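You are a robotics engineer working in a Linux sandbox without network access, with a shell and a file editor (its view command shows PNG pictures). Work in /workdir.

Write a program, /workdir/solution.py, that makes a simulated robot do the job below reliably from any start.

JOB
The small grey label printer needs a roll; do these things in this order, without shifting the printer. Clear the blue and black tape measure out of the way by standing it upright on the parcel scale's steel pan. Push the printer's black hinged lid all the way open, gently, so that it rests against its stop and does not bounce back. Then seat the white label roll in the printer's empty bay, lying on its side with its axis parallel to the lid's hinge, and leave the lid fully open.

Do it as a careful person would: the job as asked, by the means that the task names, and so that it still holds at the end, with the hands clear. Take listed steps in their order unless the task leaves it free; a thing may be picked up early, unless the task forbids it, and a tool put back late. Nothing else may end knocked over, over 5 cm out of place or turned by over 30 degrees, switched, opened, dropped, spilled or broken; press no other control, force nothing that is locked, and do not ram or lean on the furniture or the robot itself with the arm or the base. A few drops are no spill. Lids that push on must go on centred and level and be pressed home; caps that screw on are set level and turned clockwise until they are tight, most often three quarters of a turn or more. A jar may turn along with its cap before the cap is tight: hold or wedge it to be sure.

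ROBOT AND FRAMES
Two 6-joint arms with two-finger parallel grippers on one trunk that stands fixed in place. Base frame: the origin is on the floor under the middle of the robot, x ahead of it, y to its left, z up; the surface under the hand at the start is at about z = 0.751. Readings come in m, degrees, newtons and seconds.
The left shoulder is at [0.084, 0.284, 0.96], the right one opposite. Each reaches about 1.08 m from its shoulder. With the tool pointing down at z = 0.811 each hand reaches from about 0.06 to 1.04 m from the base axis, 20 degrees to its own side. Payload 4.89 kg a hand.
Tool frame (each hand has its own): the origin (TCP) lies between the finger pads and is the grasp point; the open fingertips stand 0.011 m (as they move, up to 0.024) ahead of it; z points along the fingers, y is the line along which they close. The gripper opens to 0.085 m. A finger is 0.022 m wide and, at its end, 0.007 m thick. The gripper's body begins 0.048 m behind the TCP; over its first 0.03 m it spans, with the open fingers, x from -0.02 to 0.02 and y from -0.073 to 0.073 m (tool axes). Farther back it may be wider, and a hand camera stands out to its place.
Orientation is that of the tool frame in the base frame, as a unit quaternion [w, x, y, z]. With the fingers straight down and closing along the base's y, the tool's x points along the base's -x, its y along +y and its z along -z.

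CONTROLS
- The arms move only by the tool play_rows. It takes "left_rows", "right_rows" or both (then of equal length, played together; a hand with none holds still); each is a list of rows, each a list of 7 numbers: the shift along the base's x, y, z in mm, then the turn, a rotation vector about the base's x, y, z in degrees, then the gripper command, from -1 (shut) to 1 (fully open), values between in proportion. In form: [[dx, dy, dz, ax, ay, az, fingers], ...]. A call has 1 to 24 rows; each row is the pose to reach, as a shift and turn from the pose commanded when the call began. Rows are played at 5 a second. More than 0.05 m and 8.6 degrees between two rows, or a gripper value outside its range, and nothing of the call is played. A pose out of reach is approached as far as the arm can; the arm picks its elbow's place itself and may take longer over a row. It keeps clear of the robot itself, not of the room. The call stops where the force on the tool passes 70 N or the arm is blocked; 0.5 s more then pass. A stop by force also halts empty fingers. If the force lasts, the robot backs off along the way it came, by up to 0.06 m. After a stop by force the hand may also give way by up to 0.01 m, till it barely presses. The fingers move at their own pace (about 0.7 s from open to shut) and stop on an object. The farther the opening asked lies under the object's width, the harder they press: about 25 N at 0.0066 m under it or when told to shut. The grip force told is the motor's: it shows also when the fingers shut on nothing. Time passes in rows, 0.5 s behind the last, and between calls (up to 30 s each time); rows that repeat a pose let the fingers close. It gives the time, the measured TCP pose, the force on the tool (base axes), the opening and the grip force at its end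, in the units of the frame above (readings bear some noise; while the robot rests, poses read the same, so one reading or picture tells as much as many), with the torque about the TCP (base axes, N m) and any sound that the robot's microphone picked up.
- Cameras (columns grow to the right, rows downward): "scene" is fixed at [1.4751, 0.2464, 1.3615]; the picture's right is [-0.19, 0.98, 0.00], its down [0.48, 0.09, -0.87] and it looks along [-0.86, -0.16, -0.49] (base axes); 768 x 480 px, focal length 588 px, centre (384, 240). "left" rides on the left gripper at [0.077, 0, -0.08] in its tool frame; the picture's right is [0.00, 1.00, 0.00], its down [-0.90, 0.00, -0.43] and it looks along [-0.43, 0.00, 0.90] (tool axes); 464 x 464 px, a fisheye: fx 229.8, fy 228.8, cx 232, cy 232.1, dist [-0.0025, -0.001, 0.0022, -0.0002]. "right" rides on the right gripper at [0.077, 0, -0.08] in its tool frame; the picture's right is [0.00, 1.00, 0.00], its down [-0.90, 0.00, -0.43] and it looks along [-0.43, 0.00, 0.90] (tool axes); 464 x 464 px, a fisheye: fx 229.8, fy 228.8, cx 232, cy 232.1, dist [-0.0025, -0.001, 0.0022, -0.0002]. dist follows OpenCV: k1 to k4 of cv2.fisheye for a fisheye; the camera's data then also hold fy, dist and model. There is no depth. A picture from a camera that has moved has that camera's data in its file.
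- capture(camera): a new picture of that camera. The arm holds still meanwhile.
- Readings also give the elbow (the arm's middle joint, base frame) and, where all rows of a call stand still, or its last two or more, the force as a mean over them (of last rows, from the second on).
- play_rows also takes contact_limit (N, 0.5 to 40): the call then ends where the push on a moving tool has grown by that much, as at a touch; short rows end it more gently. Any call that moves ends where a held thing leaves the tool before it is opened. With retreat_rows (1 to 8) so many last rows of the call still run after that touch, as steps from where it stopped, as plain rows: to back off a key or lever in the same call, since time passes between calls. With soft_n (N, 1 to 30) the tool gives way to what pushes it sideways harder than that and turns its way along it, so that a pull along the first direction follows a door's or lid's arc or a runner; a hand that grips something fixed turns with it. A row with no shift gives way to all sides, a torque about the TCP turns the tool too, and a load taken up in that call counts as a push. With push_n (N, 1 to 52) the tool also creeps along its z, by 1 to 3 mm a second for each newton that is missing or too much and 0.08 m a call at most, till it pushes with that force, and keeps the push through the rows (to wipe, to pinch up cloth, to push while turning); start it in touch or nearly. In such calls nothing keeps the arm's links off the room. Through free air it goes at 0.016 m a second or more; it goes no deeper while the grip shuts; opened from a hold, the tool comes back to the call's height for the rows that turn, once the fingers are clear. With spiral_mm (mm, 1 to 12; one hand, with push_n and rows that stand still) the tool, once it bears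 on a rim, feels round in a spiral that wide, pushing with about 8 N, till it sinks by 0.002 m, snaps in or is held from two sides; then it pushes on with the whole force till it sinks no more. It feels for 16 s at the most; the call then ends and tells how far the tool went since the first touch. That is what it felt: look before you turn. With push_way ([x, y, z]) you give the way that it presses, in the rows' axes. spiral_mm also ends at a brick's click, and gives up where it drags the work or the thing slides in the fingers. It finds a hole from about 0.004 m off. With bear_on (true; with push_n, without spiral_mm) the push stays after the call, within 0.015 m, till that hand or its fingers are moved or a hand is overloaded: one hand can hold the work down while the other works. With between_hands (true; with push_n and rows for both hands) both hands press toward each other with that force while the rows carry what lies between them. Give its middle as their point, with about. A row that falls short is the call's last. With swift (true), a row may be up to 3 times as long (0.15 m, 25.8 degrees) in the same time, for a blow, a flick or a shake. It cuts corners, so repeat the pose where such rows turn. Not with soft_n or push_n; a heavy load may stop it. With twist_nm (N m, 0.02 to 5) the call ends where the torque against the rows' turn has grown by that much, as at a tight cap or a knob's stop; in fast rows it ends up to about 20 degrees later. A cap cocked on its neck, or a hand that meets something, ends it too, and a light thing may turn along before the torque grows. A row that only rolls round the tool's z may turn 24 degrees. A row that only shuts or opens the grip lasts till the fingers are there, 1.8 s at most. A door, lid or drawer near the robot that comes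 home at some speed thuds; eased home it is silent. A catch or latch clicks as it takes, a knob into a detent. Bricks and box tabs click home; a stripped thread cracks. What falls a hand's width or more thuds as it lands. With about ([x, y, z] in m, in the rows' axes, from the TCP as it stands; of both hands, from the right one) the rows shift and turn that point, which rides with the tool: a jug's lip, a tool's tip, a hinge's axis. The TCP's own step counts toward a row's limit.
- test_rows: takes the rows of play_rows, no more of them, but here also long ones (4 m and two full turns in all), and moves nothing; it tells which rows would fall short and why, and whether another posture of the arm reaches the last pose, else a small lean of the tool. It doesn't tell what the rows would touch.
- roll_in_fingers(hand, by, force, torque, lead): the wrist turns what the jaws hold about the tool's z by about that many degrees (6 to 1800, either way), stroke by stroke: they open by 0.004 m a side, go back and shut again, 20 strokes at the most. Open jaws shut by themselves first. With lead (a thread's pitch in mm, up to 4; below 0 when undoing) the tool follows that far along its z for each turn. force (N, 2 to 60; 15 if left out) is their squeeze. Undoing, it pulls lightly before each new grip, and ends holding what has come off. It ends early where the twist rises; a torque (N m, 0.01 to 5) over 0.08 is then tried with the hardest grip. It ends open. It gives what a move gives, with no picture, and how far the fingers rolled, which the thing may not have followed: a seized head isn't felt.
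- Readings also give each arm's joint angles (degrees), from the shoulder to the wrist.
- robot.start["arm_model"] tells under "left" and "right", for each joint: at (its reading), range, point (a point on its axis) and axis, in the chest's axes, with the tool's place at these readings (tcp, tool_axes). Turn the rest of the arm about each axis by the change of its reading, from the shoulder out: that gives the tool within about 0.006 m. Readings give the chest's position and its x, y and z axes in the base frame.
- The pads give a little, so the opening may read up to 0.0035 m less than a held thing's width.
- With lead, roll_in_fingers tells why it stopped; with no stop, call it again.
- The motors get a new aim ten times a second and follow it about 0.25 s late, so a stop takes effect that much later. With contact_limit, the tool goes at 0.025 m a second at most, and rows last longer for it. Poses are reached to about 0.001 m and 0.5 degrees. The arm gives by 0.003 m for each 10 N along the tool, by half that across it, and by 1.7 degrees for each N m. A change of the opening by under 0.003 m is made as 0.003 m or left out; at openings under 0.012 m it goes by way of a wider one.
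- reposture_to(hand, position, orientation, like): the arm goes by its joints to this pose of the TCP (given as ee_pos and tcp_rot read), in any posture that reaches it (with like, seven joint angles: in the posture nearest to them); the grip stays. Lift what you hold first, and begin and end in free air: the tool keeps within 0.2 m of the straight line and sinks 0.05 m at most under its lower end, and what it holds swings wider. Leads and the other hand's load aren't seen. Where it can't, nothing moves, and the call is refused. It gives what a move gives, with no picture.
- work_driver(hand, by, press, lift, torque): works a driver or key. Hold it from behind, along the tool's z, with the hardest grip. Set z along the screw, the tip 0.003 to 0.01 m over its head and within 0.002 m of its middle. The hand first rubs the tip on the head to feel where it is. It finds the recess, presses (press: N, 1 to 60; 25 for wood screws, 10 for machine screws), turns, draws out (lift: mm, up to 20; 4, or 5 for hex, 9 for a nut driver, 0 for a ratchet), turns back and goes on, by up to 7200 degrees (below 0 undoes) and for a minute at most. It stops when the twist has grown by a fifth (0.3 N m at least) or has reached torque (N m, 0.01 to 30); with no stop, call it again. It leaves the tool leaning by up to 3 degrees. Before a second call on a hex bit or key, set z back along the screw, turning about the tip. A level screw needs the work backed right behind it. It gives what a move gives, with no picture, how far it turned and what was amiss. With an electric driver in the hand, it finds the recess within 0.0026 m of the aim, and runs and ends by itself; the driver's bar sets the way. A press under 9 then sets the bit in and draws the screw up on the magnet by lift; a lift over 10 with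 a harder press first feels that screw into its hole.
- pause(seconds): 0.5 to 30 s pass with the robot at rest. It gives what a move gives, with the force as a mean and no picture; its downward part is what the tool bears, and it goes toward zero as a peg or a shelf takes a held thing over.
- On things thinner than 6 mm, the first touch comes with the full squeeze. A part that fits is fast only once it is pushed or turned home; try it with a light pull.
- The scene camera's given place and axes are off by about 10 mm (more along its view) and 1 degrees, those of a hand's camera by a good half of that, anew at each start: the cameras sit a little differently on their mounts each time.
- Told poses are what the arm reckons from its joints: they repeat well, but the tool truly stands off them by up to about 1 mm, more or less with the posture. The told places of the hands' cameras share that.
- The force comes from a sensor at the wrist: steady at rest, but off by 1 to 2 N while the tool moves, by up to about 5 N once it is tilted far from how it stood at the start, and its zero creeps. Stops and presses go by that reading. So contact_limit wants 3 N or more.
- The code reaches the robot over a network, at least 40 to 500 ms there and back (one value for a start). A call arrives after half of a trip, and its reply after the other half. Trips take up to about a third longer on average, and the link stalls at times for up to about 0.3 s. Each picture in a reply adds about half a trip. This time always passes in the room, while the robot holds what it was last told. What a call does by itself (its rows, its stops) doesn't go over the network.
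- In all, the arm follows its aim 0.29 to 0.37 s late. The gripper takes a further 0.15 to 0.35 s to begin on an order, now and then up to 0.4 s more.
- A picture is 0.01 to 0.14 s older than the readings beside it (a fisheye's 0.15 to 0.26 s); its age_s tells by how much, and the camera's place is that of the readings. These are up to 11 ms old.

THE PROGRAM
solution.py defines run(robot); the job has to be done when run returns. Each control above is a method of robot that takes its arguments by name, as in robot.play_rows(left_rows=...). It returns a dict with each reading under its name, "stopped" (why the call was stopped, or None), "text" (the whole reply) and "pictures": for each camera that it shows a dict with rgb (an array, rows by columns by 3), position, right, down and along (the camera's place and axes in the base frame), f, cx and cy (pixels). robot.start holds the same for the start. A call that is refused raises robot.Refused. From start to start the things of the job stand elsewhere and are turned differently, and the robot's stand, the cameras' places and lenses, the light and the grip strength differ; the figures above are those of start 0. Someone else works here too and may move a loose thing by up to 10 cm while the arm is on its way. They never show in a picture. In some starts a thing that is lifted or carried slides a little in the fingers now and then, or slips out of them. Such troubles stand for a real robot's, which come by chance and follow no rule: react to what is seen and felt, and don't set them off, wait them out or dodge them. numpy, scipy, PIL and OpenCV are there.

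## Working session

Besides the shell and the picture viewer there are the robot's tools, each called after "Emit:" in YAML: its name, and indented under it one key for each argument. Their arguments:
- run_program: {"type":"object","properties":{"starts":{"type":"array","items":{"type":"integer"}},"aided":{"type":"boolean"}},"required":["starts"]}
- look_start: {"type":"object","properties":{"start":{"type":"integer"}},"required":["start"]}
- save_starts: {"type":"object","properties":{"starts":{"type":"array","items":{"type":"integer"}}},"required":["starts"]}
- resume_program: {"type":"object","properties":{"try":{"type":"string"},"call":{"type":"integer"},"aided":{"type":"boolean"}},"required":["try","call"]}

Start 0 reads:
time_s: 0.0
left_ee_pos: [0.4378, 0.3506, 1.1719]
left_tcp_rot: [0.001, 0.0, 1.0, 0.0]
left_force: [0.0, 0.0, 0.0]
left_ft_torque: [0.0, 0.0, 0.0]
left_finger_gap: 0.0852
left_finger_force: 0.0
left_joint angles: [-10.0, -17.7, 0.0, 100.5, 82.9, 90.0, -10.0]
left_elbow: [-0.0659, 0.3912, 1.3651]
right_ee_pos: [0.5406, -0.149, 1.165]
right_tcp_rot: [0.0, 0.001, 1.0, 0.0]
right_force: [0.0, 0.0, 0.0]
right_ft_torque: [0.0, 0.0, 0.0]
right_finger_gap: 0.0852
right_finger_force: 0.0
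right_joint angles: [15.4, 5.9, 0.0, 80.5, 86.5, 90.0, 15.5]
right_elbow: [0.1, -0.4019, 1.3829]
chest position: [0.0, 0.0001, 0.9601]
chest axes: [[1.0, 0.0001, 0.0], [-0.0001, 1.0, 0.0], [0.0, 0.0, 1.0]]
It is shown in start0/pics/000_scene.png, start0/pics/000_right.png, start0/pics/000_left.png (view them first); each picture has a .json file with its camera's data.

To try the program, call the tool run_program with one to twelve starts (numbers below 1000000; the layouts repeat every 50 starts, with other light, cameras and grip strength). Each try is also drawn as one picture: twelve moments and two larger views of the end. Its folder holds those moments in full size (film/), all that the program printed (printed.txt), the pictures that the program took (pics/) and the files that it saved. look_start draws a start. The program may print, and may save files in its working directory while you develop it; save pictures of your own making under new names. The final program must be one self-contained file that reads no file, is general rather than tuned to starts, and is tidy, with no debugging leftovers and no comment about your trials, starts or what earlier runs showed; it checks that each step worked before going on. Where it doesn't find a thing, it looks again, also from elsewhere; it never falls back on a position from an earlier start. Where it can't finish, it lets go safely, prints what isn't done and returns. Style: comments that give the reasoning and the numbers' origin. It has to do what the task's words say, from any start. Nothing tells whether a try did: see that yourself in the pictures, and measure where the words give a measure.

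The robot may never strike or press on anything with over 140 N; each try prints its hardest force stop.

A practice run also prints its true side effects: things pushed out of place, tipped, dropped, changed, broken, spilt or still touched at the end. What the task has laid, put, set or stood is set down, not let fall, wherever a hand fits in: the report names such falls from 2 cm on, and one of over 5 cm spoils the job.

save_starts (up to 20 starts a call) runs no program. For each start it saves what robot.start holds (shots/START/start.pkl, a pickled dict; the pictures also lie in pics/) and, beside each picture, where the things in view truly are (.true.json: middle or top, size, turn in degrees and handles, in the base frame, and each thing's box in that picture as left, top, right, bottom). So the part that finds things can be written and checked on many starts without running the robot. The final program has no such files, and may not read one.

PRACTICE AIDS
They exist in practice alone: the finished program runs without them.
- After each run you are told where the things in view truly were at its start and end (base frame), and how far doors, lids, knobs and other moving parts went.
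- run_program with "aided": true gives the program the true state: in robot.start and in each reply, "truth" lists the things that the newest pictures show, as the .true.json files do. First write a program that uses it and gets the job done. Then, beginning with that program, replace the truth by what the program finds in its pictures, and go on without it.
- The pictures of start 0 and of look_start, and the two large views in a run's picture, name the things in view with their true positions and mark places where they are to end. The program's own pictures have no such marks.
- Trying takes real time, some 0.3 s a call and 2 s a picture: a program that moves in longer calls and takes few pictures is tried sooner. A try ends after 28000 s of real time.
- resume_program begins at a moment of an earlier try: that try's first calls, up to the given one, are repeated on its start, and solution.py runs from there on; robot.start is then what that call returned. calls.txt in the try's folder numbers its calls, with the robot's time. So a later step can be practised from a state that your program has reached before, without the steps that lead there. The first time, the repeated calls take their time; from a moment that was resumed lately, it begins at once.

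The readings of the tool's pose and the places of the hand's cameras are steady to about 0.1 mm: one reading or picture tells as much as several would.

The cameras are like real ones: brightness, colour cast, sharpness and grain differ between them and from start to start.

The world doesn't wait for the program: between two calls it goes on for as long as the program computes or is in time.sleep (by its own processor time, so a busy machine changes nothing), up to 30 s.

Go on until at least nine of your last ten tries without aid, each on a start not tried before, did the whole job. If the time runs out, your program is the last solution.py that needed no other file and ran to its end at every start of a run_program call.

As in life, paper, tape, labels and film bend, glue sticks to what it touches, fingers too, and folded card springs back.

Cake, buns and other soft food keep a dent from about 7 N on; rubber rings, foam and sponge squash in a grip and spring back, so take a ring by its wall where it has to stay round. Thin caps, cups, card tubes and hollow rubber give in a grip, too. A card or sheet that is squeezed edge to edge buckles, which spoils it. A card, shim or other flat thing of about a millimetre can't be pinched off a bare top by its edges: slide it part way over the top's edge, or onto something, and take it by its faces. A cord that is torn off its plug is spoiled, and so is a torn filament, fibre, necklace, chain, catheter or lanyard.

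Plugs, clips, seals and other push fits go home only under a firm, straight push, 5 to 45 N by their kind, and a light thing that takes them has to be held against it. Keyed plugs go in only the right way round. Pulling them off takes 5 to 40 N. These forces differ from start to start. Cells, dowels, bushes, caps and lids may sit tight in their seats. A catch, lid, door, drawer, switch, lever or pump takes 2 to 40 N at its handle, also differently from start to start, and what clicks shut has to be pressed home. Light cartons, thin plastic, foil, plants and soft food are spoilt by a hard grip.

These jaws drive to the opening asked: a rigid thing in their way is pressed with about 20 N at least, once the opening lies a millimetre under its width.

```bash
cd /workdir; ls -laR . | head -50; cat start0/pics/*.json; nproc; python3 -c "import cv2, numpy, scipy; print(cv2.__version__, numpy.__version__, scipy.__version__)"; pip list 2>/dev/null
```

```text
.:
total 16
drwxr-xr-x  4 agent agent 4096 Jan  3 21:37 .
drwxr-xr-x 22 root  root  4096 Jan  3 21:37 ..
drwxr-xr-x  2 agent agent 4096 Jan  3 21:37 pics
drwxr-xr-x  3 agent agent 4096 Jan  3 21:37 start0

./pics:
total 8
drwxr-xr-x 2 agent agent 4096 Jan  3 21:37 .
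drwxr-xr-x 4 agent agent 4096 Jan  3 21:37 ..

./start0:
total 12
drwxr-xr-x 3 agent agent 4096 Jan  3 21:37 .
drwxr-xr-x 4 agent agent 4096 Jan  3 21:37 ..
drwxr-xr-x 2 agent agent 4096 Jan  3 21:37 pics

./start0/pics:
total 1048
drwxr-xr-x 2 agent agent   4096 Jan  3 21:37 .
drwxr-xr-x 3 agent agent   4096 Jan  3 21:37 ..
-rw-r--r-- 1 agent agent    270 Jan  1  1970 000_left.json
-rw-r--r-- 1 agent agent 296924 Jan  1  1970 000_left.png
-rw-r--r-- 1 agent agent    274 Jan  1  1970 000_right.json
-rw-r--r-- 1 agent agent 264769 Jan  1  1970 000_right.png
-rw-r--r-- 1 agent agent    198 Jan  1  1970 000_scene.json
-rw-r--r-- 1 agent agent 486912 Jan  1  1970 000_scene.png
{"position": [0.3617, 0.3516, 1.2499], "right": [-0.0004, 1.0, -0.0002], "down": [0.9019, 0.0004, 0.4319], "along": [0.4319, -0.0, -0.9019], "f": 229.8, "cx": 232.0, "cy": 232.1, "fy": 228.8, "dist": [-0.0025, -0.001, 0.0022, -0.0002], "model": "fisheye", "age_s": 0.19}{"position": [0.4645, -0.1496, 1.245], "right": [0.0017, 1.0, -0.0004], "down": [0.9023, -0.0014, 0.4312], "along": [0.4312, -0.0011, -0.9023], "f": 229.8, "cx": 232.0, "cy": 232.1, "fy": 228.8, "dist": [-0.0025, -0.001, 0.0022, -0.0002], "model": "fisheye", "age_s": 0.225}{"position": [1.4751, 0.2464, 1.3615], "right": [-0.1874, 0.9823, 0.0], "down": [0.4778, 0.0912, -0.8737], "along": [-0.8582, -0.1638, -0.4865], "f": 587.8, "cx": 384.0, "cy": 240.0, "age_s": 0.023}2
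4.12.0 2.3.5 1.16.1
```

View /workdir/start0/pics/000_scene.png

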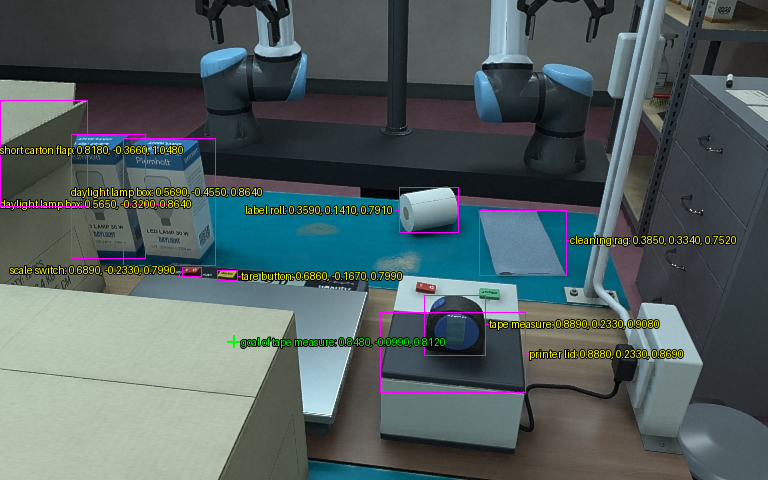

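View /workdir/start0/pics/000_right.png

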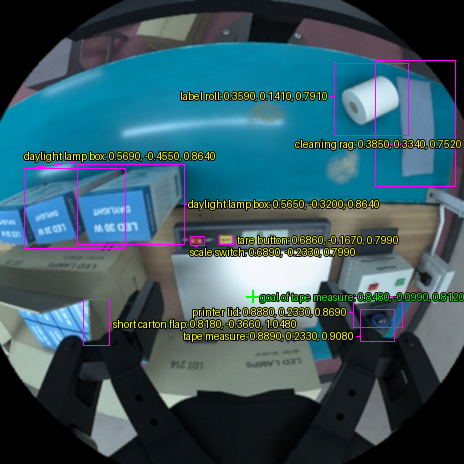

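View /workdir/start0/pics/000_left.png

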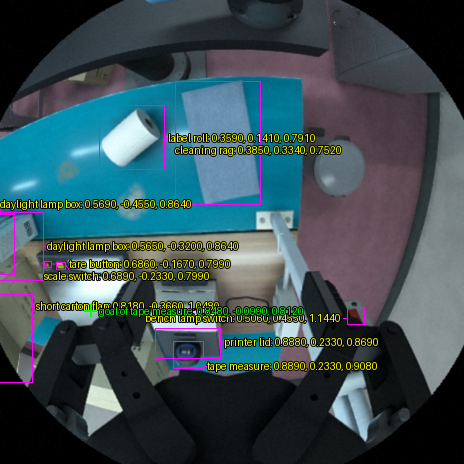

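Emit:
save_starts:
  starts: [0,1,2,3,4,5,6,7,8,9,10,11,12,13,14,15,16,17,18,19]

```text
shots/0: start.pkl, pics/000_scene.true.json, pics/000_right.true.json, pics/000_left.true.json
shots/1: start.pkl, pics/000_scene.true.json, pics/000_right.true.json, pics/000_left.true.json
shots/2: start.pkl, pics/000_scene.true.json, pics/000_right.true.json, pics/000_left.true.json
shots/3: start.pkl, pics/000_scene.true.json, pics/000_right.true.json, pics/000_left.true.json
shots/4: start.pkl, pics/000_scene.true.json, pics/000_right.true.json, pics/000_left.true.json
shots/5: start.pkl, pics/000_scene.true.json, pics/000_right.true.json, pics/000_left.true.json
shots/6: start.pkl, pics/000_scene.true.json, pics/000_right.true.json, pics/000_left.true.json
shots/7: start.pkl, pics/000_scene.true.json, pics/000_right.true.json, pics/000_left.true.json
shots/8: start.pkl, pics/000_scene.true.json, pics/000_right.true.json, pics/000_left.true.json
shots/9: start.pkl, pics/000_scene.true.json, pics/000_right.true.json, pics/000_left.true.json
shots/10: start.pkl, pics/000_scene.true.json, pics/000_right.true.json, pics/000_left.true.json
shots/11: start.pkl, pics/000_scene.true.json, pics/000_right.true.json, pics/000_left.true.json
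shots/12: start.pkl, pics/000_scene.true.json, pics/000_right.true.json, pics/000_left.true.json
shots/13: start.pkl, pics/000_scene.true.json, pics/000_right.true.json, pics/000_left.true.json
shots/14: start.pkl, pics/000_scene.true.json, pics/000_right.true.json, pics/000_left.true.json
shots/15: start.pkl, pics/000_scene.true.json, pics/000_right.true.json, pics/000_left.true.json
shots/16: start.pkl, pics/000_scene.true.json, pics/000_right.true.json, pics/000_left.true.json
shots/17: start.pkl, pics/000_scene.true.json, pics/000_right.true.json, pics/000_left.true.json
shots/18: start.pkl, pics/000_scene.true.json, pics/000_right.true.json, pics/000_left.true.json
shots/19: start.pkl, pics/000_scene.true.json, pics/000_right.true.json, pics/000_left.true.json
```

```bash
cd /workdir; ls -R shots | head -30; cat shots/0/pics/*scene*.true.json
```

```text
shots:
0
1
10
11
12
13
14
15
16
17
18
19
2
3
4
5
6
7
8
9

shots/0:
pics
start.pkl

shots/0/pics:
000_left.json
000_left.png
000_left.true.json
{"time_s": 0.0, "things": [{"name": "tape measure", "centre": [0.889, 0.233, 0.908], "size": [0.072, 0.032, 0.067], "yaw": -88.0, "tilt": 1, "foot_top_z": [0.874, 0.942], "box": [424, 295, 485, 355]}, {"name": "scale platter", "top": [0.848, -0.099, 0.812], "size": [0.37, 0.26], "yaw": -88.0}, {"name": "printer lid", "centre": [0.888, 0.233, 0.869], "handles": [[0.838, 0.231, 0.883]], "moves": "turns", "axis": [-0.04, 1.0, 0.0], "pivot": [0.949, 0.235, 0.869], "now": -0.0, "shut_open": [0.0, 100.0], "box": [380, 312, 525, 392]}, {"name": "label roll", "centre": [0.359, 0.141, 0.791], "size": [0.1, 0.08, 0.08], "yaw": 122.0, "tilt": 0, "foot_top_z": [0.751, 0.831], "box": [399, 187, 458, 232]}, {"name": "bench lamp switch", "centre": [0.506, 0.455, 1.144], "moves": "turns",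 "axis": [-0.04, 1.0, 0.0], "pivot": [0.508, 0.456, 1.144], "now": 8.0, "shut_open": [-8.0, 8.0]}, {"name": "daylight lamp box", "centre": [0.565, -0.32, 0.864], "size": [0.108, 0.072, 0.226], "yaw": -88.0, "tilt": 0, "foot_top_z": [0.751, 0.977], "box": [123, 138, 215, 265]}, {"name": "short carton flap", "centre": [0.818, -0.366, 1.048], "handles": [[0.817, -0.34, 1.092]], "moves": "turns", "axis": [-1.0, -0.04, 0.0], "pivot": [0.819, -0.395, 0.997], "now": 120.0, "shut_open": [0.0, 120.0], "box": [0, 100, 87, 206]}, {"name": "tare button", "centre": [0.686, -0.167, 0.799], "handles": [[0.686, -0.167, 0.802]], "moves": "slides", "axis": [0.0, 0.0, -1.0], "now": -0.0, "shut_open": [0.0, 0.003], "box": [217, 270, 237, 280]}, {"name": "scale switch", "centre": [0.689, -0.233, 0.799], "moves": "turns", "axis": [1.0, 0.04, 0.0], "pivot": [0.689, -0.232, 0.798], "now": 8.0, "shut_open": [-8.0, 8.0], "box": [182, 267, 201, 276]}, {"name": "cleaning rag", "centre": [0.385, 0.334, 0.752], "corners": [[0.526, 0.292, 0.751], [0.501, 0.419, 0.752], [0.244, 0.375, 0.751], [0.269, 0.247, 0.751]], "top_z": 0.758, "own_corners": [[0.244, 0.375, 0.751], [0.245, 0.372, 0.753], [0.501, 0.417, 0.753], [0.501, 0.419, 0.752]], "lies_open": 0.52, "box": [479, 210, 566, 275]}, {"name": "daylight lamp box", "centre": [0.569, -0.455, 0.864], "size": [0.108, 0.072, 0.226], "yaw": -83.0, "tilt": 0, "foot_top_z": [0.751, 0.977], "box": [71, 134, 145, 258]}]}
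```

Emit:
save_starts:
  starts: [20,21,22,23,24,25,26,27,28,29,30,31,32,33,34,35,36,37,38,39]

```text
shots/20: start.pkl, pics/000_scene.true.json, pics/000_right.true.json, pics/000_left.true.json
shots/21: start.pkl, pics/000_scene.true.json, pics/000_right.true.json, pics/000_left.true.json
shots/22: start.pkl, pics/000_scene.true.json, pics/000_right.true.json, pics/000_left.true.json
shots/23: start.pkl, pics/000_scene.true.json, pics/000_right.true.json, pics/000_left.true.json
shots/24: start.pkl, pics/000_scene.true.json, pics/000_right.true.json, pics/000_left.true.json
shots/25: start.pkl, pics/000_scene.true.json, pics/000_right.true.json, pics/000_left.true.json
shots/26: start.pkl, pics/000_scene.true.json, pics/000_right.true.json, pics/000_left.true.json
shots/27: start.pkl, pics/000_scene.true.json, pics/000_right.true.json, pics/000_left.true.json
shots/28: start.pkl, pics/000_scene.true.json, pics/000_right.true.json, pics/000_left.true.json
shots/29: start.pkl, pics/000_scene.true.json, pics/000_right.true.json, pics/000_left.true.json
shots/30: start.pkl, pics/000_scene.true.json, pics/000_right.true.json, pics/000_left.true.json
shots/31: start.pkl, pics/000_scene.true.json, pics/000_right.true.json, pics/000_left.true.json
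shots/32: start.pkl, pics/000_scene.true.json, pics/000_right.true.json, pics/000_left.true.json
shots/33: start.pkl, pics/000_scene.true.json, pics/000_right.true.json, pics/000_left.true.json
shots/34: start.pkl, pics/000_scene.true.json, pics/000_right.true.json, pics/000_left.true.json
shots/35: start.pkl, pics/000_scene.true.json, pics/000_right.true.json, pics/000_left.true.json
shots/36: start.pkl, pics/000_scene.true.json, pics/000_right.true.json, pics/000_left.true.json
shots/37: start.pkl, pics/000_scene.true.json, pics/000_right.true.json, pics/000_left.true.json
shots/38: start.pkl, pics/000_scene.true.json, pics/000_right.true.json, pics/000_left.true.json
shots/39: start.pkl, pics/000_scene.true.json, pics/000_right.true.json, pics/000_left.true.json
```

```bash
cd /workdir; cat > summ.py <<'E'
import json,pickle,sys,glob,numpy as np
for s in range(int(sys.argv[1]),int(sys.argv[2])):
    T={}
    for c in ['scene','left','right']:
        for t in json.load(open(f'shots/{s}/pics/000_{c}.true.json'))['things']:
            T[(t['name'],tuple(t.get('centre',[0])))]=t
    st=pickle.load(open(f'shots/{s}/start.pkl','rb'))
    print('==',s,st['left_ee_pos'],st['right_ee_pos'],np.round(st['pictures']['scene']['position'],2),st['chest position'] if 'chest position' in st else '')
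    o=[]
    for (n,_),t in sorted(T.items()):
        if n=='tape measure' or n=='label roll': print('  ',n,t['centre'],t['size'],t['yaw'],t['tilt'],t['foot_top_z'])
        elif n=='scale platter': print('  ',n,t['top'],t['size'],t['yaw'])
        elif n=='printer lid': print('  ',n,t['centre'],t['handles'],t['axis'],t['pivot'],t['shut_open'])
        else: o.append((n,t.get('centre')))
    if len(sys.argv)>3: print('     ',o)
E
python3 summ.py 0 20 1; python3 -c "
import pickle
s=pickle.load(open('shots/0/start.pkl','rb'))
for k,v in s.items():
    if k!='pictures': print(k,v)
print({k:{a:(b.shape if a=='rgb' else b) for a,b in v.items()} for k,v in s['pictures'].items()})
"
```

```text
== 0 [0.4378, 0.3506, 1.1719] [0.5406, -0.149, 1.165] [1.48 0.25 1.36] [0.0, 0.0001, 0.9601]
   label roll [0.359, 0.141, 0.791] [0.1, 0.08, 0.08] 122.0 0 [0.751, 0.831]
   printer lid [0.888, 0.233, 0.869] [[0.838, 0.231, 0.883]] [-0.04, 1.0, 0.0] [0.949, 0.235, 0.869] [0.0, 100.0]
   scale platter [0.848, -0.099, 0.812] [0.37, 0.26] -88.0
   tape measure [0.889, 0.233, 0.908] [0.072, 0.032, 0.067] -88.0 1 [0.874, 0.942]
      [('bench lamp switch', [0.506, 0.455, 1.144]), ('cleaning rag', [0.385, 0.334, 0.752]), ('daylight lamp box', [0.565, -0.32, 0.864]), ('daylight lamp box', [0.569, -0.455, 0.864]), ('scale switch', [0.689, -0.233, 0.799]), ('short carton flap', [0.818, -0.366, 1.048]), ('tare button', [0.686, -0.167, 0.799])]
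== 1 [0.4851, 0.28, 1.1912] [0.4616, -0.1065, 1.168] [0.27 0.77 1.23] [-0.0, -0.0001, 0.96]
   label roll [0.457, -0.162, 0.781] [0.1, 0.08, 0.08] 20.0 0 [0.741, 0.821]
   printer lid [0.871, 0.262, 0.86] [[0.821, 0.26, 0.873]] [-0.04, 1.0, 0.0] [0.933, 0.264, 0.859] [0.0, 100.0]
   scale platter [0.83, -0.07, 0.802] [0.37, 0.26] -88.0
   tape measure [0.872, 0.262, 0.899] [0.072, 0.032, 0.067] -88.0 1 [0.865, 0.933]
      [('bench lamp switch', [0.489, 0.485, 1.135]), ('daylight lamp box', [0.547, -0.291, 0.854]), ('print button', [0.756, 0.303, 0.869]), ('printer switch', [0.759, 0.213, 0.869]), ('scale switch', [0.671, -0.203, 0.79]), ('short carton flap', [0.8, -0.337, 1.039]), ('tare button', [0.668, -0.138, 0.79])]
== 2 [0.5037, 0.2458, 1.1214] [0.5428, -0.1376, 1.1219] [1.42 0.33 1.23] [-0.0, 0.0001, 0.96]
   label roll [0.502, -0.071, 0.797] [0.1, 0.08, 0.08] -41.0 0 [0.757, 0.837]
   printer lid [0.856, 0.166, 0.876] [[0.806, 0.168, 0.889]] [0.04, 1.0, 0.0] [0.918, 0.164, 0.875] [0.0, 100.0]
   scale platter [0.791, -0.162, 0.818] [0.37, 0.26] -92.0
   tape measure [0.857, 0.166, 0.915] [0.072, 0.032, 0.067] -92.0 1 [0.881, 0.948]
      [('bench lamp switch', [0.491, 0.417, 1.15]), ('cleaning rag', [0.362, 0.305, 0.758]), ('daylight lamp box', [0.486, -0.496, 0.87]), ('daylight lamp box', [0.493, -0.361, 0.87]), ('label printer', [0.774, 0.169, 0.821]), ('label printer plug', [0.806, 0.406, 0.83]), ('parcel scale', [0.761, -0.161, 0.789]), ('print button', [0.744, 0.215, 0.884]), ('printer switch', [0.741, 0.125, 0.885]), ('scale switch', [0.623, -0.283, 0.806]), ('short carton flap', [0.742, -0.426, 1.054]), ('tare button', [0.625, -0.218, 0.806])]
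== 3 [0.5084, 0.3087, 1.1873] [0.4614, -0.1102, 1.188] [1.75 1.19 1.3 ] [-0.0001, 0.0001, 0.9599]
   label roll [0.377, 0.11, 0.792] [0.1, 0.08, 0.08] -10.0 0 [0.752, 0.832]
   printer lid [0.876, 0.178, 0.87] [[0.826, 0.18, 0.884]] [0.03, 1.0, 0.0] [0.938, 0.176, 0.87] [0.0, 100.0]
   scale platter [0.812, -0.15, 0.813] [0.37, 0.26] -92.0
   tape measure [0.878, 0.178, 0.909] [0.072, 0.032, 0.067] -92.0 1 [0.875, 0.943]
      [('bench lamp switch', [0.511, 0.428, 1.145]), ('daylight lamp box', [0.514, -0.35, 0.865]), ('print button', [0.765, 0.227, 0.879]), ('printer switch', [0.762, 0.137, 0.879]), ('tare button', [0.646, -0.206, 0.8])]
== 4 [0.4817, 0.2867, 1.1323] [0.5413, -0.1454, 1.1424] [ 0.4  -0.87  1.23] [-0.0001, 0.0001, 0.96]
   label roll [0.51, -0.106, 0.796] [0.1, 0.08, 0.08] -164.0 0 [0.756, 0.836]
   printer lid [0.942, 0.177, 0.874] [[0.892, 0.173, 0.888]] [-0.08, 1.0, 0.0] [1.004, 0.182, 0.874] [0.0, 100.0]
   scale platter [0.877, -0.225, 0.817] [0.37, 0.26] 3.0
   tape measure [0.944, 0.177, 0.913] [0.072, 0.032, 0.067] -85.0 1 [0.879, 0.947]
      [('bench lamp switch', [0.551, 0.383, 1.149]), ('cleaning rag', [0.436, 0.256, 0.757]), ('daylight lamp box', [0.644, -0.39, 0.869]), ('print button', [0.826, 0.212, 0.883])]
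== 5 [0.5233, 0.2009, 1.2096] [0.5297, -0.1831, 1.195] [1.4  0.31 1.3 ] [-0.0, -0.0001, 0.9599]
   label roll [0.341, -0.079, 0.792] [0.1, 0.08, 0.08] -104.0 0 [0.752, 0.832]
   printer lid [0.921, 0.067, 0.871] [[0.872, 0.073, 0.884]] [0.12, 0.99, 0.0] [0.983, 0.06, 0.87] [0.0, 100.0]
   scale platter [0.804, -0.328, 0.813] [0.37, 0.26] -100.0
   tape measure [0.923, 0.067, 0.91] [0.072, 0.032, 0.067] -97.0 1 [0.876, 0.944]
      [('bench lamp switch', [0.579, 0.347, 1.146]), ('daylight lamp box', [0.517, -0.429, 0.865]), ('print button', [0.814, 0.125, 0.88]), ('short carton flap', [0.759, -0.514, 1.05]), ('tare button', [0.632, -0.362, 0.801])]
== 6 [0.4699, 0.3056, 1.2096] [0.4675, -0.081, 1.1981] [1.52 0.87 1.22] [-0.0001, -0.0, 0.96]
   label roll [0.389, -0.14, 0.786] [0.1, 0.08, 0.08] -45.0 0 [0.746, 0.826]
   printer lid [0.875, 0.199, 0.865] [[0.825, 0.2, 0.878]] [0.02, 1.0, 0.0] [0.937, 0.198, 0.864] [0.0, 100.0]
   scale platter [0.816, -0.13, 0.807] [0.37, 0.26] -91.0
   tape measure [0.877, 0.199, 0.903] [0.072, 0.032, 0.067] -91.0 1 [0.87, 0.937]
      [('bench lamp switch', [0.508, 0.444, 1.139]), ('daylight lamp box', [0.52, -0.334, 0.859])]
== 7 [0.4954, 0.2616, 1.1274] [0.4621, -0.1063, 1.1953] [1.38 0.29 1.31] [0.0, -0.0001, 0.9599]
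   label roll [0.367, -0.183, 0.789] [0.1, 0.08, 0.08] -86.0 0 [0.749, 0.829]
   printer lid [0.842, 0.2, 0.867] [[0.792, 0.198, 0.881]] [-0.04, 1.0, 0.0] [0.904, 0.203, 0.867] [0.0, 100.0]
   scale platter [0.724, -0.129, 0.81] [0.37, 0.26] 179.0
   tape measure [0.844, 0.2, 0.906] [0.072, 0.032, 0.067] -88.0 1 [0.872, 0.94]
      [('bench lamp switch', [0.46, 0.422, 1.142]), ('cleaning rag', [0.34, 0.3, 0.75]), ('daylight lamp box', [0.521, -0.354, 0.862]), ('label printer', [0.76, 0.197, 0.812]), ('label printer plug', [0.774, 0.435, 0.822]), ('print button', [0.727, 0.241, 0.876]), ('printer switch', [0.731, 0.151, 0.876]), ('scale switch', [0.6, 0.037, 0.797]), ('tare button', [0.665, 0.036, 0.797])]
== 8 [0.4881, 0.3477, 1.1966] [0.4662, -0.0874, 1.1438] [ 0.3  -0.79  1.24] [-0.0001, -0.0002, 0.96]
   label roll [0.42, -0.189, 0.781] [0.1, 0.08, 0.08] 61.0 0 [0.741, 0.821]
   printer lid [0.847, 0.22, 0.86] [[0.797, 0.217, 0.873]] [-0.05, 1.0, 0.0] [0.909, 0.223, 0.859] [0.0, 100.0]
   scale platter [0.81, -0.113, 0.802] [0.37, 0.26] -87.0
   tape measure [0.849, 0.22, 0.899] [0.072, 0.032, 0.067] -87.0 1 [0.865, 0.932]
      [('bench lamp switch', [0.464, 0.439, 1.135]), ('daylight lamp box', [0.529, -0.336, 0.854]), ('print button', [0.732, 0.259, 0.868]), ('printer switch', [0.737, 0.169, 0.869]), ('scale switch', [0.652, -0.247, 0.79]), ('short carton flap', [0.783, -0.38, 1.038]), ('tare button', [0.649, -0.182, 0.79])]
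== 9 [0.4874, 0.2774, 1.145] [0.5501, -0.1081, 1.1131] [1.47 0.05 1.26] [-0.0001, 0.0, 0.9599]
   label roll [0.424, -0.176, 0.784] [0.1, 0.08, 0.08] -163.0 0 [0.744, 0.824]
   printer lid [0.869, 0.222, 0.863] [[0.819, 0.223, 0.876]] [0.02, 1.0, 0.0] [0.931, 0.221, 0.862] [0.0, 100.0]
   scale platter [0.751, -0.081, 0.805] [0.37, 0.26] -177.0
   tape measure [0.87, 0.222, 0.902] [0.072, 0.032, 0.067] -91.0 1 [0.868, 0.936]
      [('bench lamp switch', [0.5, 0.466, 1.138]), ('cleaning rag', [0.373, 0.352, 0.746]), ('daylight lamp box', [0.511, -0.447, 0.857]), ('daylight lamp box', [0.516, -0.312, 0.857]), ('daylight lamp box', [0.707, -0.444, 0.868]), ('parcel scale', [0.75, -0.051, 0.776]), ('print button', [0.757, 0.269, 0.872]), ('printer switch', [0.755, 0.179, 0.872]), ('scale switch', [0.617, 0.077, 0.793]), ('short carton flap', [0.766, -0.372, 1.042]), ('tare button', [0.682, 0.08, 0.793])]
== 10 [0.4997, 0.4097, 1.1465] [0.5529, -0.0925, 1.1161] [1.51 1.09 1.21] [-0.0001, 0.0001, 0.96]
   label roll [0.47, -0.049, 0.791] [0.1, 0.08, 0.08] -145.0 0 [0.751, 0.831]
   printer lid [0.949, 0.273, 0.87] [[0.899, 0.267, 0.883]] [-0.11, 0.99, 0.0] [1.01, 0.28, 0.869] [0.0, 100.0]
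   scale platter [0.92, -0.116, 0.812] [0.37, 0.26] -76.0
   tape measure [0.95, 0.273, 0.909] [0.072, 0.032, 0.067] -83.0 1 [0.875, 0.943]
      [('bench lamp switch', [0.551, 0.466, 1.145]), ('cleaning rag', [0.44, 0.336, 0.753]), ('daylight lamp box', [0.669, -0.303, 0.864]), ('daylight lamp box', [0.682, -0.437, 0.864]), ('print button', [0.831, 0.305, 0.879]), ('scale switch', [0.79, -0.278, 0.8]), ('short carton flap', [0.925, -0.329, 1.049]), ('tare button', [0.775, -0.215, 0.8])]
== 11 [0.4927, 0.2668, 1.187] [0.4546, -0.1337, 1.1944] [1.42 0.96 1.24] [0.0001, -0.0001, 0.96]
   label roll [0.468, -0.181, 0.8] [0.1, 0.08, 0.08] -153.0 0 [0.76, 0.84]
   printer lid [0.872, 0.25, 0.878] [[0.822, 0.245, 0.892]] [-0.09, 1.0, 0.0] [0.934, 0.255, 0.878] [0.0, 100.0]
   scale platter [0.848, -0.084, 0.821] [0.37, 0.26] -85.0
   tape measure [0.874, 0.25, 0.917] [0.072, 0.032, 0.067] -85.0 1 [0.883, 0.951]
      [('bench lamp switch', [0.48, 0.454, 1.153]), ('cleaning rag', [0.366, 0.327, 0.761]), ('daylight lamp box', [0.576, -0.318, 0.873]), ('print button', [0.756, 0.285, 0.887]), ('printer switch', [0.763, 0.195, 0.887])]
== 12 [0.4792, 0.2912, 1.125] [0.4604, -0.1152, 1.207] [0.04 0.66 1.16] [-0.0001, -0.0, 0.9599]
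   label roll [0.369, 0.109, 0.791] [0.1, 0.08, 0.08] 88.0 0 [0.751, 0.831]
   printer lid [0.896, 0.16, 0.87] [[0.846, 0.164, 0.883]] [0.09, 1.0, 0.0] [0.957, 0.154, 0.869] [0.0, 100.0]
   scale platter [0.815, -0.224, 0.812] [0.37, 0.26] -96.0
   tape measure [0.897, 0.16, 0.909] [0.072, 0.032, 0.067] -95.0 1 [0.875, 0.943]
      [('bench lamp switch', [0.546, 0.43, 1.145]), ('cleaning rag', [0.411, 0.326, 0.753]), ('daylight lamp box', [0.504, -0.347, 0.864]), ('print button', [0.787, 0.215, 0.879]), ('printer switch', [0.779, 0.125, 0.879])]
== 13 [0.5295, 0.1836, 1.1686] [0.5124, -0.2272, 1.178] [ 1.02 -0.77  1.35] [-0.0, 0.0, 0.96]
   label roll [0.96, -0.207, 0.786] [0.1, 0.08, 0.08] 58.0 0 [0.746, 0.826]
   printer lid [0.688, -0.066, 0.864] [[0.728, -0.097, 0.878]] [-0.62, -0.79, 0.0] [0.639, -0.028, 0.864] [0.0, 100.0]
   scale platter [0.933, 0.161, 0.807] [0.37, 0.26] 52.0
   tape measure [0.687, -0.065, 0.903] [0.072, 0.032, 0.067] 52.0 1 [0.869, 0.937]
      [('bench lamp switch', [0.836, -0.483, 1.139]), ('label printer cord', [0.629, -0.209, 0.757]), ('label printer plug', [0.588, -0.289, 0.819]), ('long carton flap', [0.697, 0.435, 0.993]), ('long carton flap', [0.791, 0.361, 0.993]), ('print button', [0.749, -0.171, 0.873]), ('printer switch', [0.805, -0.1, 0.873])]
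== 14 [0.4595, 0.3203, 1.2184] [0.5476, -0.1204, 1.1341] [ 0.3  -0.91  1.2 ] [-0.0, 0.0, 0.96]
   label roll [0.261, -0.136, 0.79] [0.1, 0.08, 0.08] 163.0 0 [0.75, 0.83]
   printer lid [0.845, 0.19, 0.869] [[0.795, 0.188, 0.882]] [-0.04, 1.0, 0.0] [0.907, 0.192, 0.868] [0.0, 100.0]
   scale platter [0.802, -0.158, 0.811] [0.37, 0.26] -88.0
   tape measure [0.846, 0.19, 0.907] [0.072, 0.032, 0.067] -88.0 1 [0.874, 0.941]
      [('bench lamp switch', [0.464, 0.414, 1.143]), ('daylight lamp box', [0.52, -0.362, 0.863]), ('parcel scale', [0.772, -0.159, 0.782]), ('print button', [0.73, 0.23, 0.877]), ('printer switch', [0.733, 0.141, 0.877]), ('scale switch', [0.642, -0.29, 0.798]), ('short carton flap', [0.773, -0.409, 1.047]), ('tare button', [0.64, -0.225, 0.798])]
== 15 [0.4852, 0.2803, 1.1579] [0.522, -0.2034, 1.1772] [ 1.76 -0.08  1.46] [0.0, 0.0, 0.9602]
   label roll [0.287, -0.163, 0.794] [0.1, 0.08, 0.08] 126.0 0 [0.754, 0.834]
   printer lid [0.852, 0.194, 0.873] [[0.802, 0.193, 0.886]] [-0.01, 1.0, 0.0] [0.914, 0.194, 0.872] [0.0, 100.0]
   scale platter [0.722, -0.164, 0.815] [0.37, 0.26] 84.0
   tape measure [0.854, 0.194, 0.912] [0.072, 0.032, 0.067] -89.0 1 [0.878, 0.945]
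      [('bench lamp switch', [0.477, 0.426, 1.147]), ('cleaning rag', [0.353, 0.308, 0.755]), ('daylight lamp box', [0.515, -0.486, 0.867]), ('daylight lamp box', [0.515, -0.351, 0.867]), ('daylight lamp box', [0.711, -0.477, 0.878]), ('parcel scale', [0.752, -0.167, 0.786]), ('print button', [0.739, 0.237, 0.881]), ('printer switch', [0.74, 0.147, 0.882]), ('short carton flap', [0.767, -0.403, 1.051])]
== 16 [0.4498, 0.3349, 1.155] [0.5306, -0.1813, 1.127] [1.48 0.95 1.19] [0.0, 0.0, 0.9597]
   label roll [0.351, 0.059, 0.796] [0.1, 0.08, 0.08] 41.0 0 [0.756, 0.836]
   printer lid [0.877, 0.193, 0.875] [[0.827, 0.193, 0.888]] [-0.01, 1.0, 0.0] [0.939, 0.194, 0.874] [0.0, 100.0]
   scale platter [0.827, -0.137, 0.817] [0.37, 0.26] -89.0
   tape measure [0.878, 0.193, 0.914] [0.072, 0.032, 0.067] -89.0 1 [0.88, 0.947]
      [('cleaning rag', [0.378, 0.31, 0.758]), ('daylight lamp box', [0.537, -0.485, 0.869]), ('daylight lamp box', [0.538, -0.35, 0.869]), ('daylight lamp box', [0.733, -0.477, 0.88]), ('parcel scale', [0.797, -0.138, 0.788]), ('print button', [0.763, 0.237, 0.883]), ('scale switch', [0.664, -0.266, 0.805]), ('short carton flap', [0.789, -0.403, 1.053]), ('tare button', [0.664, -0.201, 0.805])]
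== 17 [0.4436, 0.3422, 1.1934] [0.463, -0.1039, 1.1997] [1.58 0.62 1.45] [0.0001, 0.0002, 0.9601]
   label roll [0.291, 0.137, 0.791] [0.1, 0.08, 0.08] 142.0 0 [0.751, 0.831]
   printer lid [0.837, 0.222, 0.869] [[0.787, 0.22, 0.883]] [-0.03, 1.0, 0.0] [0.899, 0.224, 0.869] [0.0, 100.0]
   scale platter [0.719, -0.101, 0.812] [0.37, 0.26] 90.0
   tape measure [0.838, 0.222, 0.908] [0.072, 0.032, 0.067] -88.0 1 [0.874, 0.942]
      [('bench lamp switch', [0.456, 0.447, 1.144]), ('daylight lamp box', [0.51, -0.329, 0.864]), ('print button', [0.722, 0.263, 0.878]), ('short carton flap', [0.763, -0.377, 1.048])]
== 18 [0.489, 0.2742, 1.1815] [0.521, -0.2047, 1.1555] [1.68 0.63 1.26] [-0.0, 0.0001, 0.96]
   label roll [0.477, -0.08, 0.782] [0.1, 0.08, 0.08] 11.0 0 [0.742, 0.822]
   printer lid [0.889, 0.088, 0.861] [[0.839, 0.093, 0.874]] [0.09, 1.0, 0.0] [0.95, 0.083, 0.86] [0.0, 100.0]
   scale platter [0.806, -0.235, 0.803] [0.37, 0.26] -95.0
   tape measure [0.89, 0.088, 0.9] [0.072, 0.032, 0.067] -95.0 1 [0.866, 0.933]
      [('cleaning rag', [0.404, 0.255, 0.744]), ('daylight lamp box', [0.497, -0.418, 0.855]), ('print button', [0.78, 0.144, 0.869]), ('scale switch', [0.631, -0.347, 0.791]), ('short carton flap', [0.742, -0.496, 1.039]), ('tare button', [0.637, -0.282, 0.791])]
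== 19 [0.5023, 0.249, 1.1548] [0.5071, -0.2389, 1.2028] [1.61 0.24 1.29] [0.0, 0.0001, 0.9599]
   label roll [1.003, -0.182, 0.792] [0.1, 0.08, 0.08] 175.0 2 [0.751, 0.834]
   printer lid [0.712, -0.038, 0.869] [[0.75, -0.07, 0.883]] [-0.63, -0.78, 0.0] [0.664, 0.001, 0.869] [0.0, 100.0]
   scale platter [0.961, 0.184, 0.812] [0.37, 0.26] 51.0
   tape measure [0.71, -0.037, 0.908] [0.072, 0.032, 0.067] 51.0 1 [0.874, 0.942]
      [('bench lamp switch', [0.851, -0.458, 1.144]), ('label printer plug', [0.607, -0.259, 0.824]), ('long carton flap', [0.73, 0.462, 0.998]), ('long carton flap', [0.822, 0.387, 0.998]), ('print button', [0.771, -0.145, 0.878])]
stopped None
text time_s: 0.0
left_ee_pos: [0.4378, 0.3506, 1.1719]
left_tcp_rot: [0.001, 0.0, 1.0, 0.0]
left_force: [0.0, 0.0, 0.0]
left_ft_torque: [0.0, 0.0, 0.0]
left_finger_gap: 0.0852
left_finger_force: 0.0
left_joint angles: [-10.0, -17.7, 0.0, 100.5, 82.9, 90.0, -10.0]
left_elbow: [-0.0659, 0.3912, 1.3651]
right_ee_pos: [0.5406, -0.149, 1.165]
right_tcp_rot: [0.0, 0.001, 1.0, 0.0]
right_force: [0.0, 0.0, 0.0]
right_ft_torque: [0.0, 0.0, 0.0]
right_finger_gap: 0.0852
right_finger_force: 0.0
right_joint angles: [15.4, 5.9, 0.0, 80.5, 86.5, 90.0, 15.5]
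right_elbow: [0.1, -0.4019, 1.3829]
chest position: [0.0, 0.0001, 0.9601]
chest axes: [[1.0, 0.0001, 0.0], [-0.0001, 1.0, 0.0], [0.0, 0.0, 1.0]]
time_s 0.0
left_ee_pos [0.4378, 0.3506, 1.1719]
left_tcp_rot [0.001, 0.0, 1.0, 0.0]
left_force [0.0, 0.0, 0.0]
left_ft_torque [0.0, 0.0, 0.0]
left_finger_gap 0.0852
left_finger_force 0.0
left_joint angles [-10.0, -17.7, 0.0, 100.5, 82.9, 90.0, -10.0]
left_elbow [-0.0659, 0.3912, 1.3651]
right_ee_pos [0.5406, -0.149, 1.165]
right_tcp_rot [0.0, 0.001, 1.0, 0.0]
right_force [0.0, 0.0, 0.0]
right_ft_torque [0.0, 0.0, 0.0]
right_finger_gap 0.0852
right_finger_force 0.0
right_joint angles [15.4, 5.9, 0.0, 80.5, 86.5, 90.0, 15.5]
right_elbow [0.1, -0.4019, 1.3829]
chest position [0.0, 0.0001, 0.9601]
chest axes [[1.0, 0.0001, 0.0], [-0.0001, 1.0, 0.0], [0.0, 0.0, 1.0]]
arm_model {'left': {'at': [-9.98, -17.69, 0.0, 100.54, 82.91, 90.01, -9.97], 'range': [[-170.0, 170.0], [-95.0, 112.0], [0.0, 0.0], [2.0, 164.0], [-66.0, 273.0], [-170.0, 170.0], [-175.0, 175.0]], 'point': [[0.06, 0.42, 0.0], [0.0839, 0.2841, 0.0], [0.0839, 0.2841, 0.0], [-0.066, 0.3907, 0.4049], [0.3171, 0.4581, 0.4537], [0.3391, 0.3331, 0.4537], [0.4377, 0.3504, 0.3538]], 'axis': [[0.0, 0.0, -1.0], [-0.1733, 0.9849, 0.0], [0.0, 0.0, 0.0], [-0.1733, 0.9849, 0.0], [0.1733, -0.9849, 0.0], [0.9849, 0.1733, 0.0011], [-0.0011, -0.0004, 1.0]], 'slides': [False, False, False, False, False, False, False], 'tcp': [0.4378, 0.3505, 0.2118], 'tool_axes': [[-1.0, -0.0002, -0.0011], [-0.0002, 1.0, 0.0004], [0.0011, 0.0004, -1.0]]}, 'right': {'at': [15.35, 5.92, 0.0, 80.54, 86.49, 90.0, 15.47], 'range': [[-170.0, 170.0], [-95.0, 112.0], [0.0, 0.0], [2.0, 164.0], [-66.0, 273.0], [-170.0, 170.0], [-175.0, 175.0]], 'point': [[0.06, -0.42, 0.0], [0.0235, -0.2869, 0.0], [0.0235, -0.2869, 0.0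], [0.1004, -0.4016, 0.4227], [0.4777, -0.298, 0.447], [0.4441, -0.1756, 0.447], [0.5406, -0.1491, 0.347]], 'axis': [[0.0, 0.0, 1.0], [-0.2648, 0.9643, 0.0], [0.0, 0.0, 0.0], [-0.2648, 0.9643, 0.0], [0.2648, -0.9643, 0.0], [-0.9643, -0.2648, -0.0005], [0.0005, 0.0002, -1.0]], 'slides': [False, False, False, False, False, False, False], 'tcp': [0.5406, -0.1491, 0.205], 'tool_axes': [[-1.0, 0.002, -0.0005], [0.002, 1.0, 0.0002], [0.0005, 0.0002, -1.0]]}}
{'scene': {'position': array([1.4751, 0.2464, 1.3615]), 'right': array([-0.1874,  0.9823,  0.    ]), 'down': array([ 0.4778,  0.0912, -0.8737]), 'along': array([-0.8582, -0.1638, -0.4865]), 'f': 587.8, 'cx': 384.0, 'cy': 240.0, 'age_s': 0.023, 'rgb': (480, 768, 3)}, 'right': {'position': array([ 0.4645, -0.1496,  1.245 ]), 'right': array([ 1.7e-03,  1.0e+00, -4.0e-04]), 'down': array([ 0.9023, -0.0014,  0.4312]), 'along': array([ 0.4312, -0.0011, -0.9023]), 'f': 229.8, 'cx': 232.0, 'cy': 232.1, 'fy': 228.8, 'dist': array([-0.0025, -0.001 ,  0.0022, -0.0002]), 'model': 'fisheye', 'age_s': 0.225, 'rgb': (464, 464, 3)}, 'left': {'position': array([0.3617, 0.3516, 1.2499]), 'right': array([-4.e-04,  1.e+00, -2.e-04]), 'down': array([9.019e-01, 4.000e-04, 4.319e-01]), 'along': array([ 0.4319, -0.    , -0.9019]), 'f': 229.8, 'cx': 232.0, 'cy': 232.1, 'fy': 228.8, 'dist': array([-0.0025, -0.001 ,  0.0022, -0.0002]), 'model': 'fisheye', 'age_s': 0.19, 'rgb': (464, 464, 3)}}
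```

```bash
cd /workdir; cat > summ2.py <<'E'
import json,pickle,sys,glob,numpy as np
for s in range(int(sys.argv[1]),int(sys.argv[2])):
    T={}
    for c in ['scene','left','right']:
        for t in json.load(open(f'shots/{s}/pics/000_{c}.true.json'))['things']:
            T[t['name']]=t
    st=pickle.load(open(f'shots/{s}/start.pkl','rb'))
    g=lambda n,k:T.get(n,{}).get(k)
    print(s,'cam',np.round(st['pictures']['scene']['position'],2),'tape',g('tape measure','centre'),g('tape measure','yaw'),'pan',g('scale platter','top'),g('scale platter','yaw'),'roll',g('label roll','centre'),g('label roll','yaw'),g('label roll','tilt'))
    if s in (2,14):
        for n in ['label printer','parcel scale','print button','printer switch']: print(T.get(n))
E
python3 summ2.py 0 40 | grep -v "^\(1\?[0-9]\) cam"
cat > mont.py <<'E'
import sys,cv2,numpy as np
def mont(files,out,cols,scale=1.0,labels=None):
    ims=[cv2.imread(f) if isinstance(f,str) else f for f in files]
    ims=[cv2.resize(i,None,fx=scale,fy=scale,interpolation=cv2.INTER_AREA if scale<1 else cv2.INTER_CUBIC) for i in ims]
    h=max(i.shape[0] for i in ims);w=max(i.shape[1] for i in ims)
    rows=(len(ims)+cols-1)//cols
    M=np.zeros((rows*h,cols*w,3),np.uint8)
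    for k,i in enumerate(ims):
        i=i.copy()
        if labels: cv2.putText(i,str(labels[k]),(4,18),0,0.6,(0,255,255),2)
        M[(k//cols)*h:(k//cols)*h+i.shape[0],(k%cols)*w:(k%cols)*w+i.shape[1]]=i
    cv2.imwrite(out,M)
E
mkdir -p v; python3 -c "
from mont import *
mont([f'shots/{s}/pics/000_scene.png' for s in range(20)],'v/a.png',4,0.62,list(range(20)))
mont([f'shots/{s}/pics/000_scene.png' for s in range(20,40)],'v/b.png',4,0.62,list(range(20,40)))
"
```

```text
{'name': 'label printer', 'centre': [0.774, 0.169, 0.821], 'size': [0.17, 0.288, 0.121], 'yaw': -92.0, 'tilt': 0, 'foot_top_z': [0.76, 0.881], 'box': [320, 219, 409, 308]}
{'name': 'parcel scale', 'centre': [0.761, -0.161, 0.789], 'size': [0.38, 0.33, 0.058], 'yaw': -92.0, 'tilt': 0, 'foot_top_z': [0.76, 0.818], 'box': [132, 198, 316, 326]}
{'name': 'print button', 'centre': [0.744, 0.215, 0.884], 'handles': [[0.744, 0.215, 0.887]], 'moves': 'slides', 'axis': [0.0, 0.0, -1.0], 'now': -0.0, 'shut_open': [0.0, 0.003], 'box': [384, 279, 397, 289]}
{'name': 'printer switch', 'centre': [0.741, 0.125, 0.885], 'moves': 'turns', 'axis': [1.0, -0.04, 0.0], 'pivot': [0.741, 0.125, 0.884], 'now': -8.0, 'shut_open': [-8.0, 8.0], 'box': [353, 281, 367, 291]}
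None
{'name': 'parcel scale', 'centre': [0.772, -0.159, 0.782], 'size': [0.38, 0.33, 0.058], 'yaw': -88.0, 'tilt': 0, 'foot_top_z': [0.753, 0.811], 'box': [124, 199, 303, 327]}
{'name': 'print button', 'centre': [0.73, 0.23, 0.877], 'handles': [[0.73, 0.23, 0.88]], 'moves': 'slides', 'axis': [0.0, 0.0, -1.0], 'now': -0.0, 'shut_open': [0.0, 0.003], 'box': [384, 267, 397, 277]}
{'name': 'printer switch', 'centre': [0.733, 0.141, 0.877], 'moves': 'turns', 'axis': [1.0, 0.04, 0.0], 'pivot': [0.733, 0.14, 0.876], 'now': -8.0, 'shut_open': [-8.0, 8.0], 'box': [352, 272, 365, 282]}
20 cam [1.47 0.28 1.3 ] tape [0.887, 0.256, 0.915] -84.0 pan [0.828, -0.011, 0.818] 6.0 roll [0.422, -0.168, 0.797] -1.0 0
21 cam [0.25 0.93 1.15] tape [0.854, 0.277, 0.916] -88.0 pan [0.654, -0.045, 0.818] -180.0 roll [0.268, 0.107, 0.799] 174.0 0
22 cam [1.64 1.38 1.23] tape [0.876, 0.316, 0.909] -85.0 pan [0.851, -0.018, 0.812] -85.0 roll [0.516, 0.035, 0.791] -142.0 0
23 cam [1.61 0.85 1.29] tape [0.92, 0.264, 0.904] -85.0 pan [0.852, -0.096, 0.808] 3.0 roll [0.558, -0.182, 0.787] 90.0 0
24 cam [1.47 0.19 1.33] tape [0.873, 0.224, 0.907] -86.0 pan [0.797, -0.188, 0.81] 97.0 roll [0.464, 0.097, 0.789] -156.0 0
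25 cam [1.59 0.12 1.31] tape [0.933, 0.28, 0.905] -84.0 pan [0.854, -0.11, 0.809] 106.0 roll [0.462, 0.187, 0.788] 9.0 0
26 cam [ 0.01 -1.02  1.36] tape [0.88, 0.183, 0.903] -94.0 pan [0.803, -0.142, 0.806] -94.0 roll [0.422, -0.167, 0.785] 151.0 0
27 cam [1.41 0.13 1.33] tape [0.851, 0.139, 0.917] -91.0 pan [0.702, -0.11, 0.82] 2.0 roll [0.476, 0.118, 0.799] -127.0 0
28 cam [1.44 0.18 1.25] tape [0.849, 0.228, 0.917] -87.0 pan [0.728, -0.098, 0.821] -176.0 roll [0.274, 0.148, 0.8] 129.0 0
29 cam [1.5  0.3  1.26] tape [0.946, 0.114, 0.91] -96.0 pan [0.858, -0.209, 0.813] -96.0 roll [0.597, 0.136, 0.792] -165.0 63
30 cam [-0.05 -0.93  1.38] tape [0.904, 0.157, 0.911] -92.0 pan [0.839, -0.171, 0.814] -92.0 roll [0.569, -0.1, 0.795] 1.0 2
31 cam [0.2  0.76 1.19] tape [0.876, 0.244, 0.907] -84.0 pan [0.855, -0.09, 0.81] -84.0 roll [0.475, -0.131, 0.789] 167.0 0
32 cam [1.41 0.49 1.24] tape [0.905, 0.164, 0.914] -94.0 pan [0.826, -0.161, 0.818] -94.0 roll [0.529, 0.028, 0.797] -62.0 0
33 cam [1.44 0.5  1.23] tape [0.893, 0.235, 0.917] -89.0 pan [0.82, -0.094, 0.82] -98.0 roll [0.525, -0.096, 0.799] 93.0 0
34 cam [-0.01 -1.05  1.39] tape [0.898, 0.074, 0.914] -95.0 pan [0.794, -0.238, 0.818] -103.0 roll [0.516, -0.041, 0.797] -62.0 0
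35 cam [ 0.19 -0.83  1.26] tape [0.951, 0.116, 0.909] -96.0 pan [0.861, -0.206, 0.813] -96.0 roll [0.368, 0.038, 0.792] 78.0 0
36 cam [0.27 1.22 1.31] tape [0.881, 0.24, 0.909] -88.0 pan [0.857, -0.166, 0.812] -88.0 roll [0.315, 0.184, 0.791] 111.0 0
37 cam [1.45 0.26 1.23] tape [0.883, 0.117, 0.904] -94.0 pan [0.754, -0.13, 0.808] -11.0 roll [0.366, 0.095, 0.787] 7.0 0
38 cam [ 0.16 -0.7   1.17] tape [0.879, 0.187, 0.912] -92.0 pan [0.814, -0.142, 0.816] -92.0 roll [0.494, 0.067, 0.795] -17.0 0
39 cam [0.51 0.84 1.3 ] tape [0.889, 0.243, 0.901] -91.0 pan [0.844, -0.112, 0.805] -90.0 roll [0.486, -0.029, 0.784] -2.0 0
```

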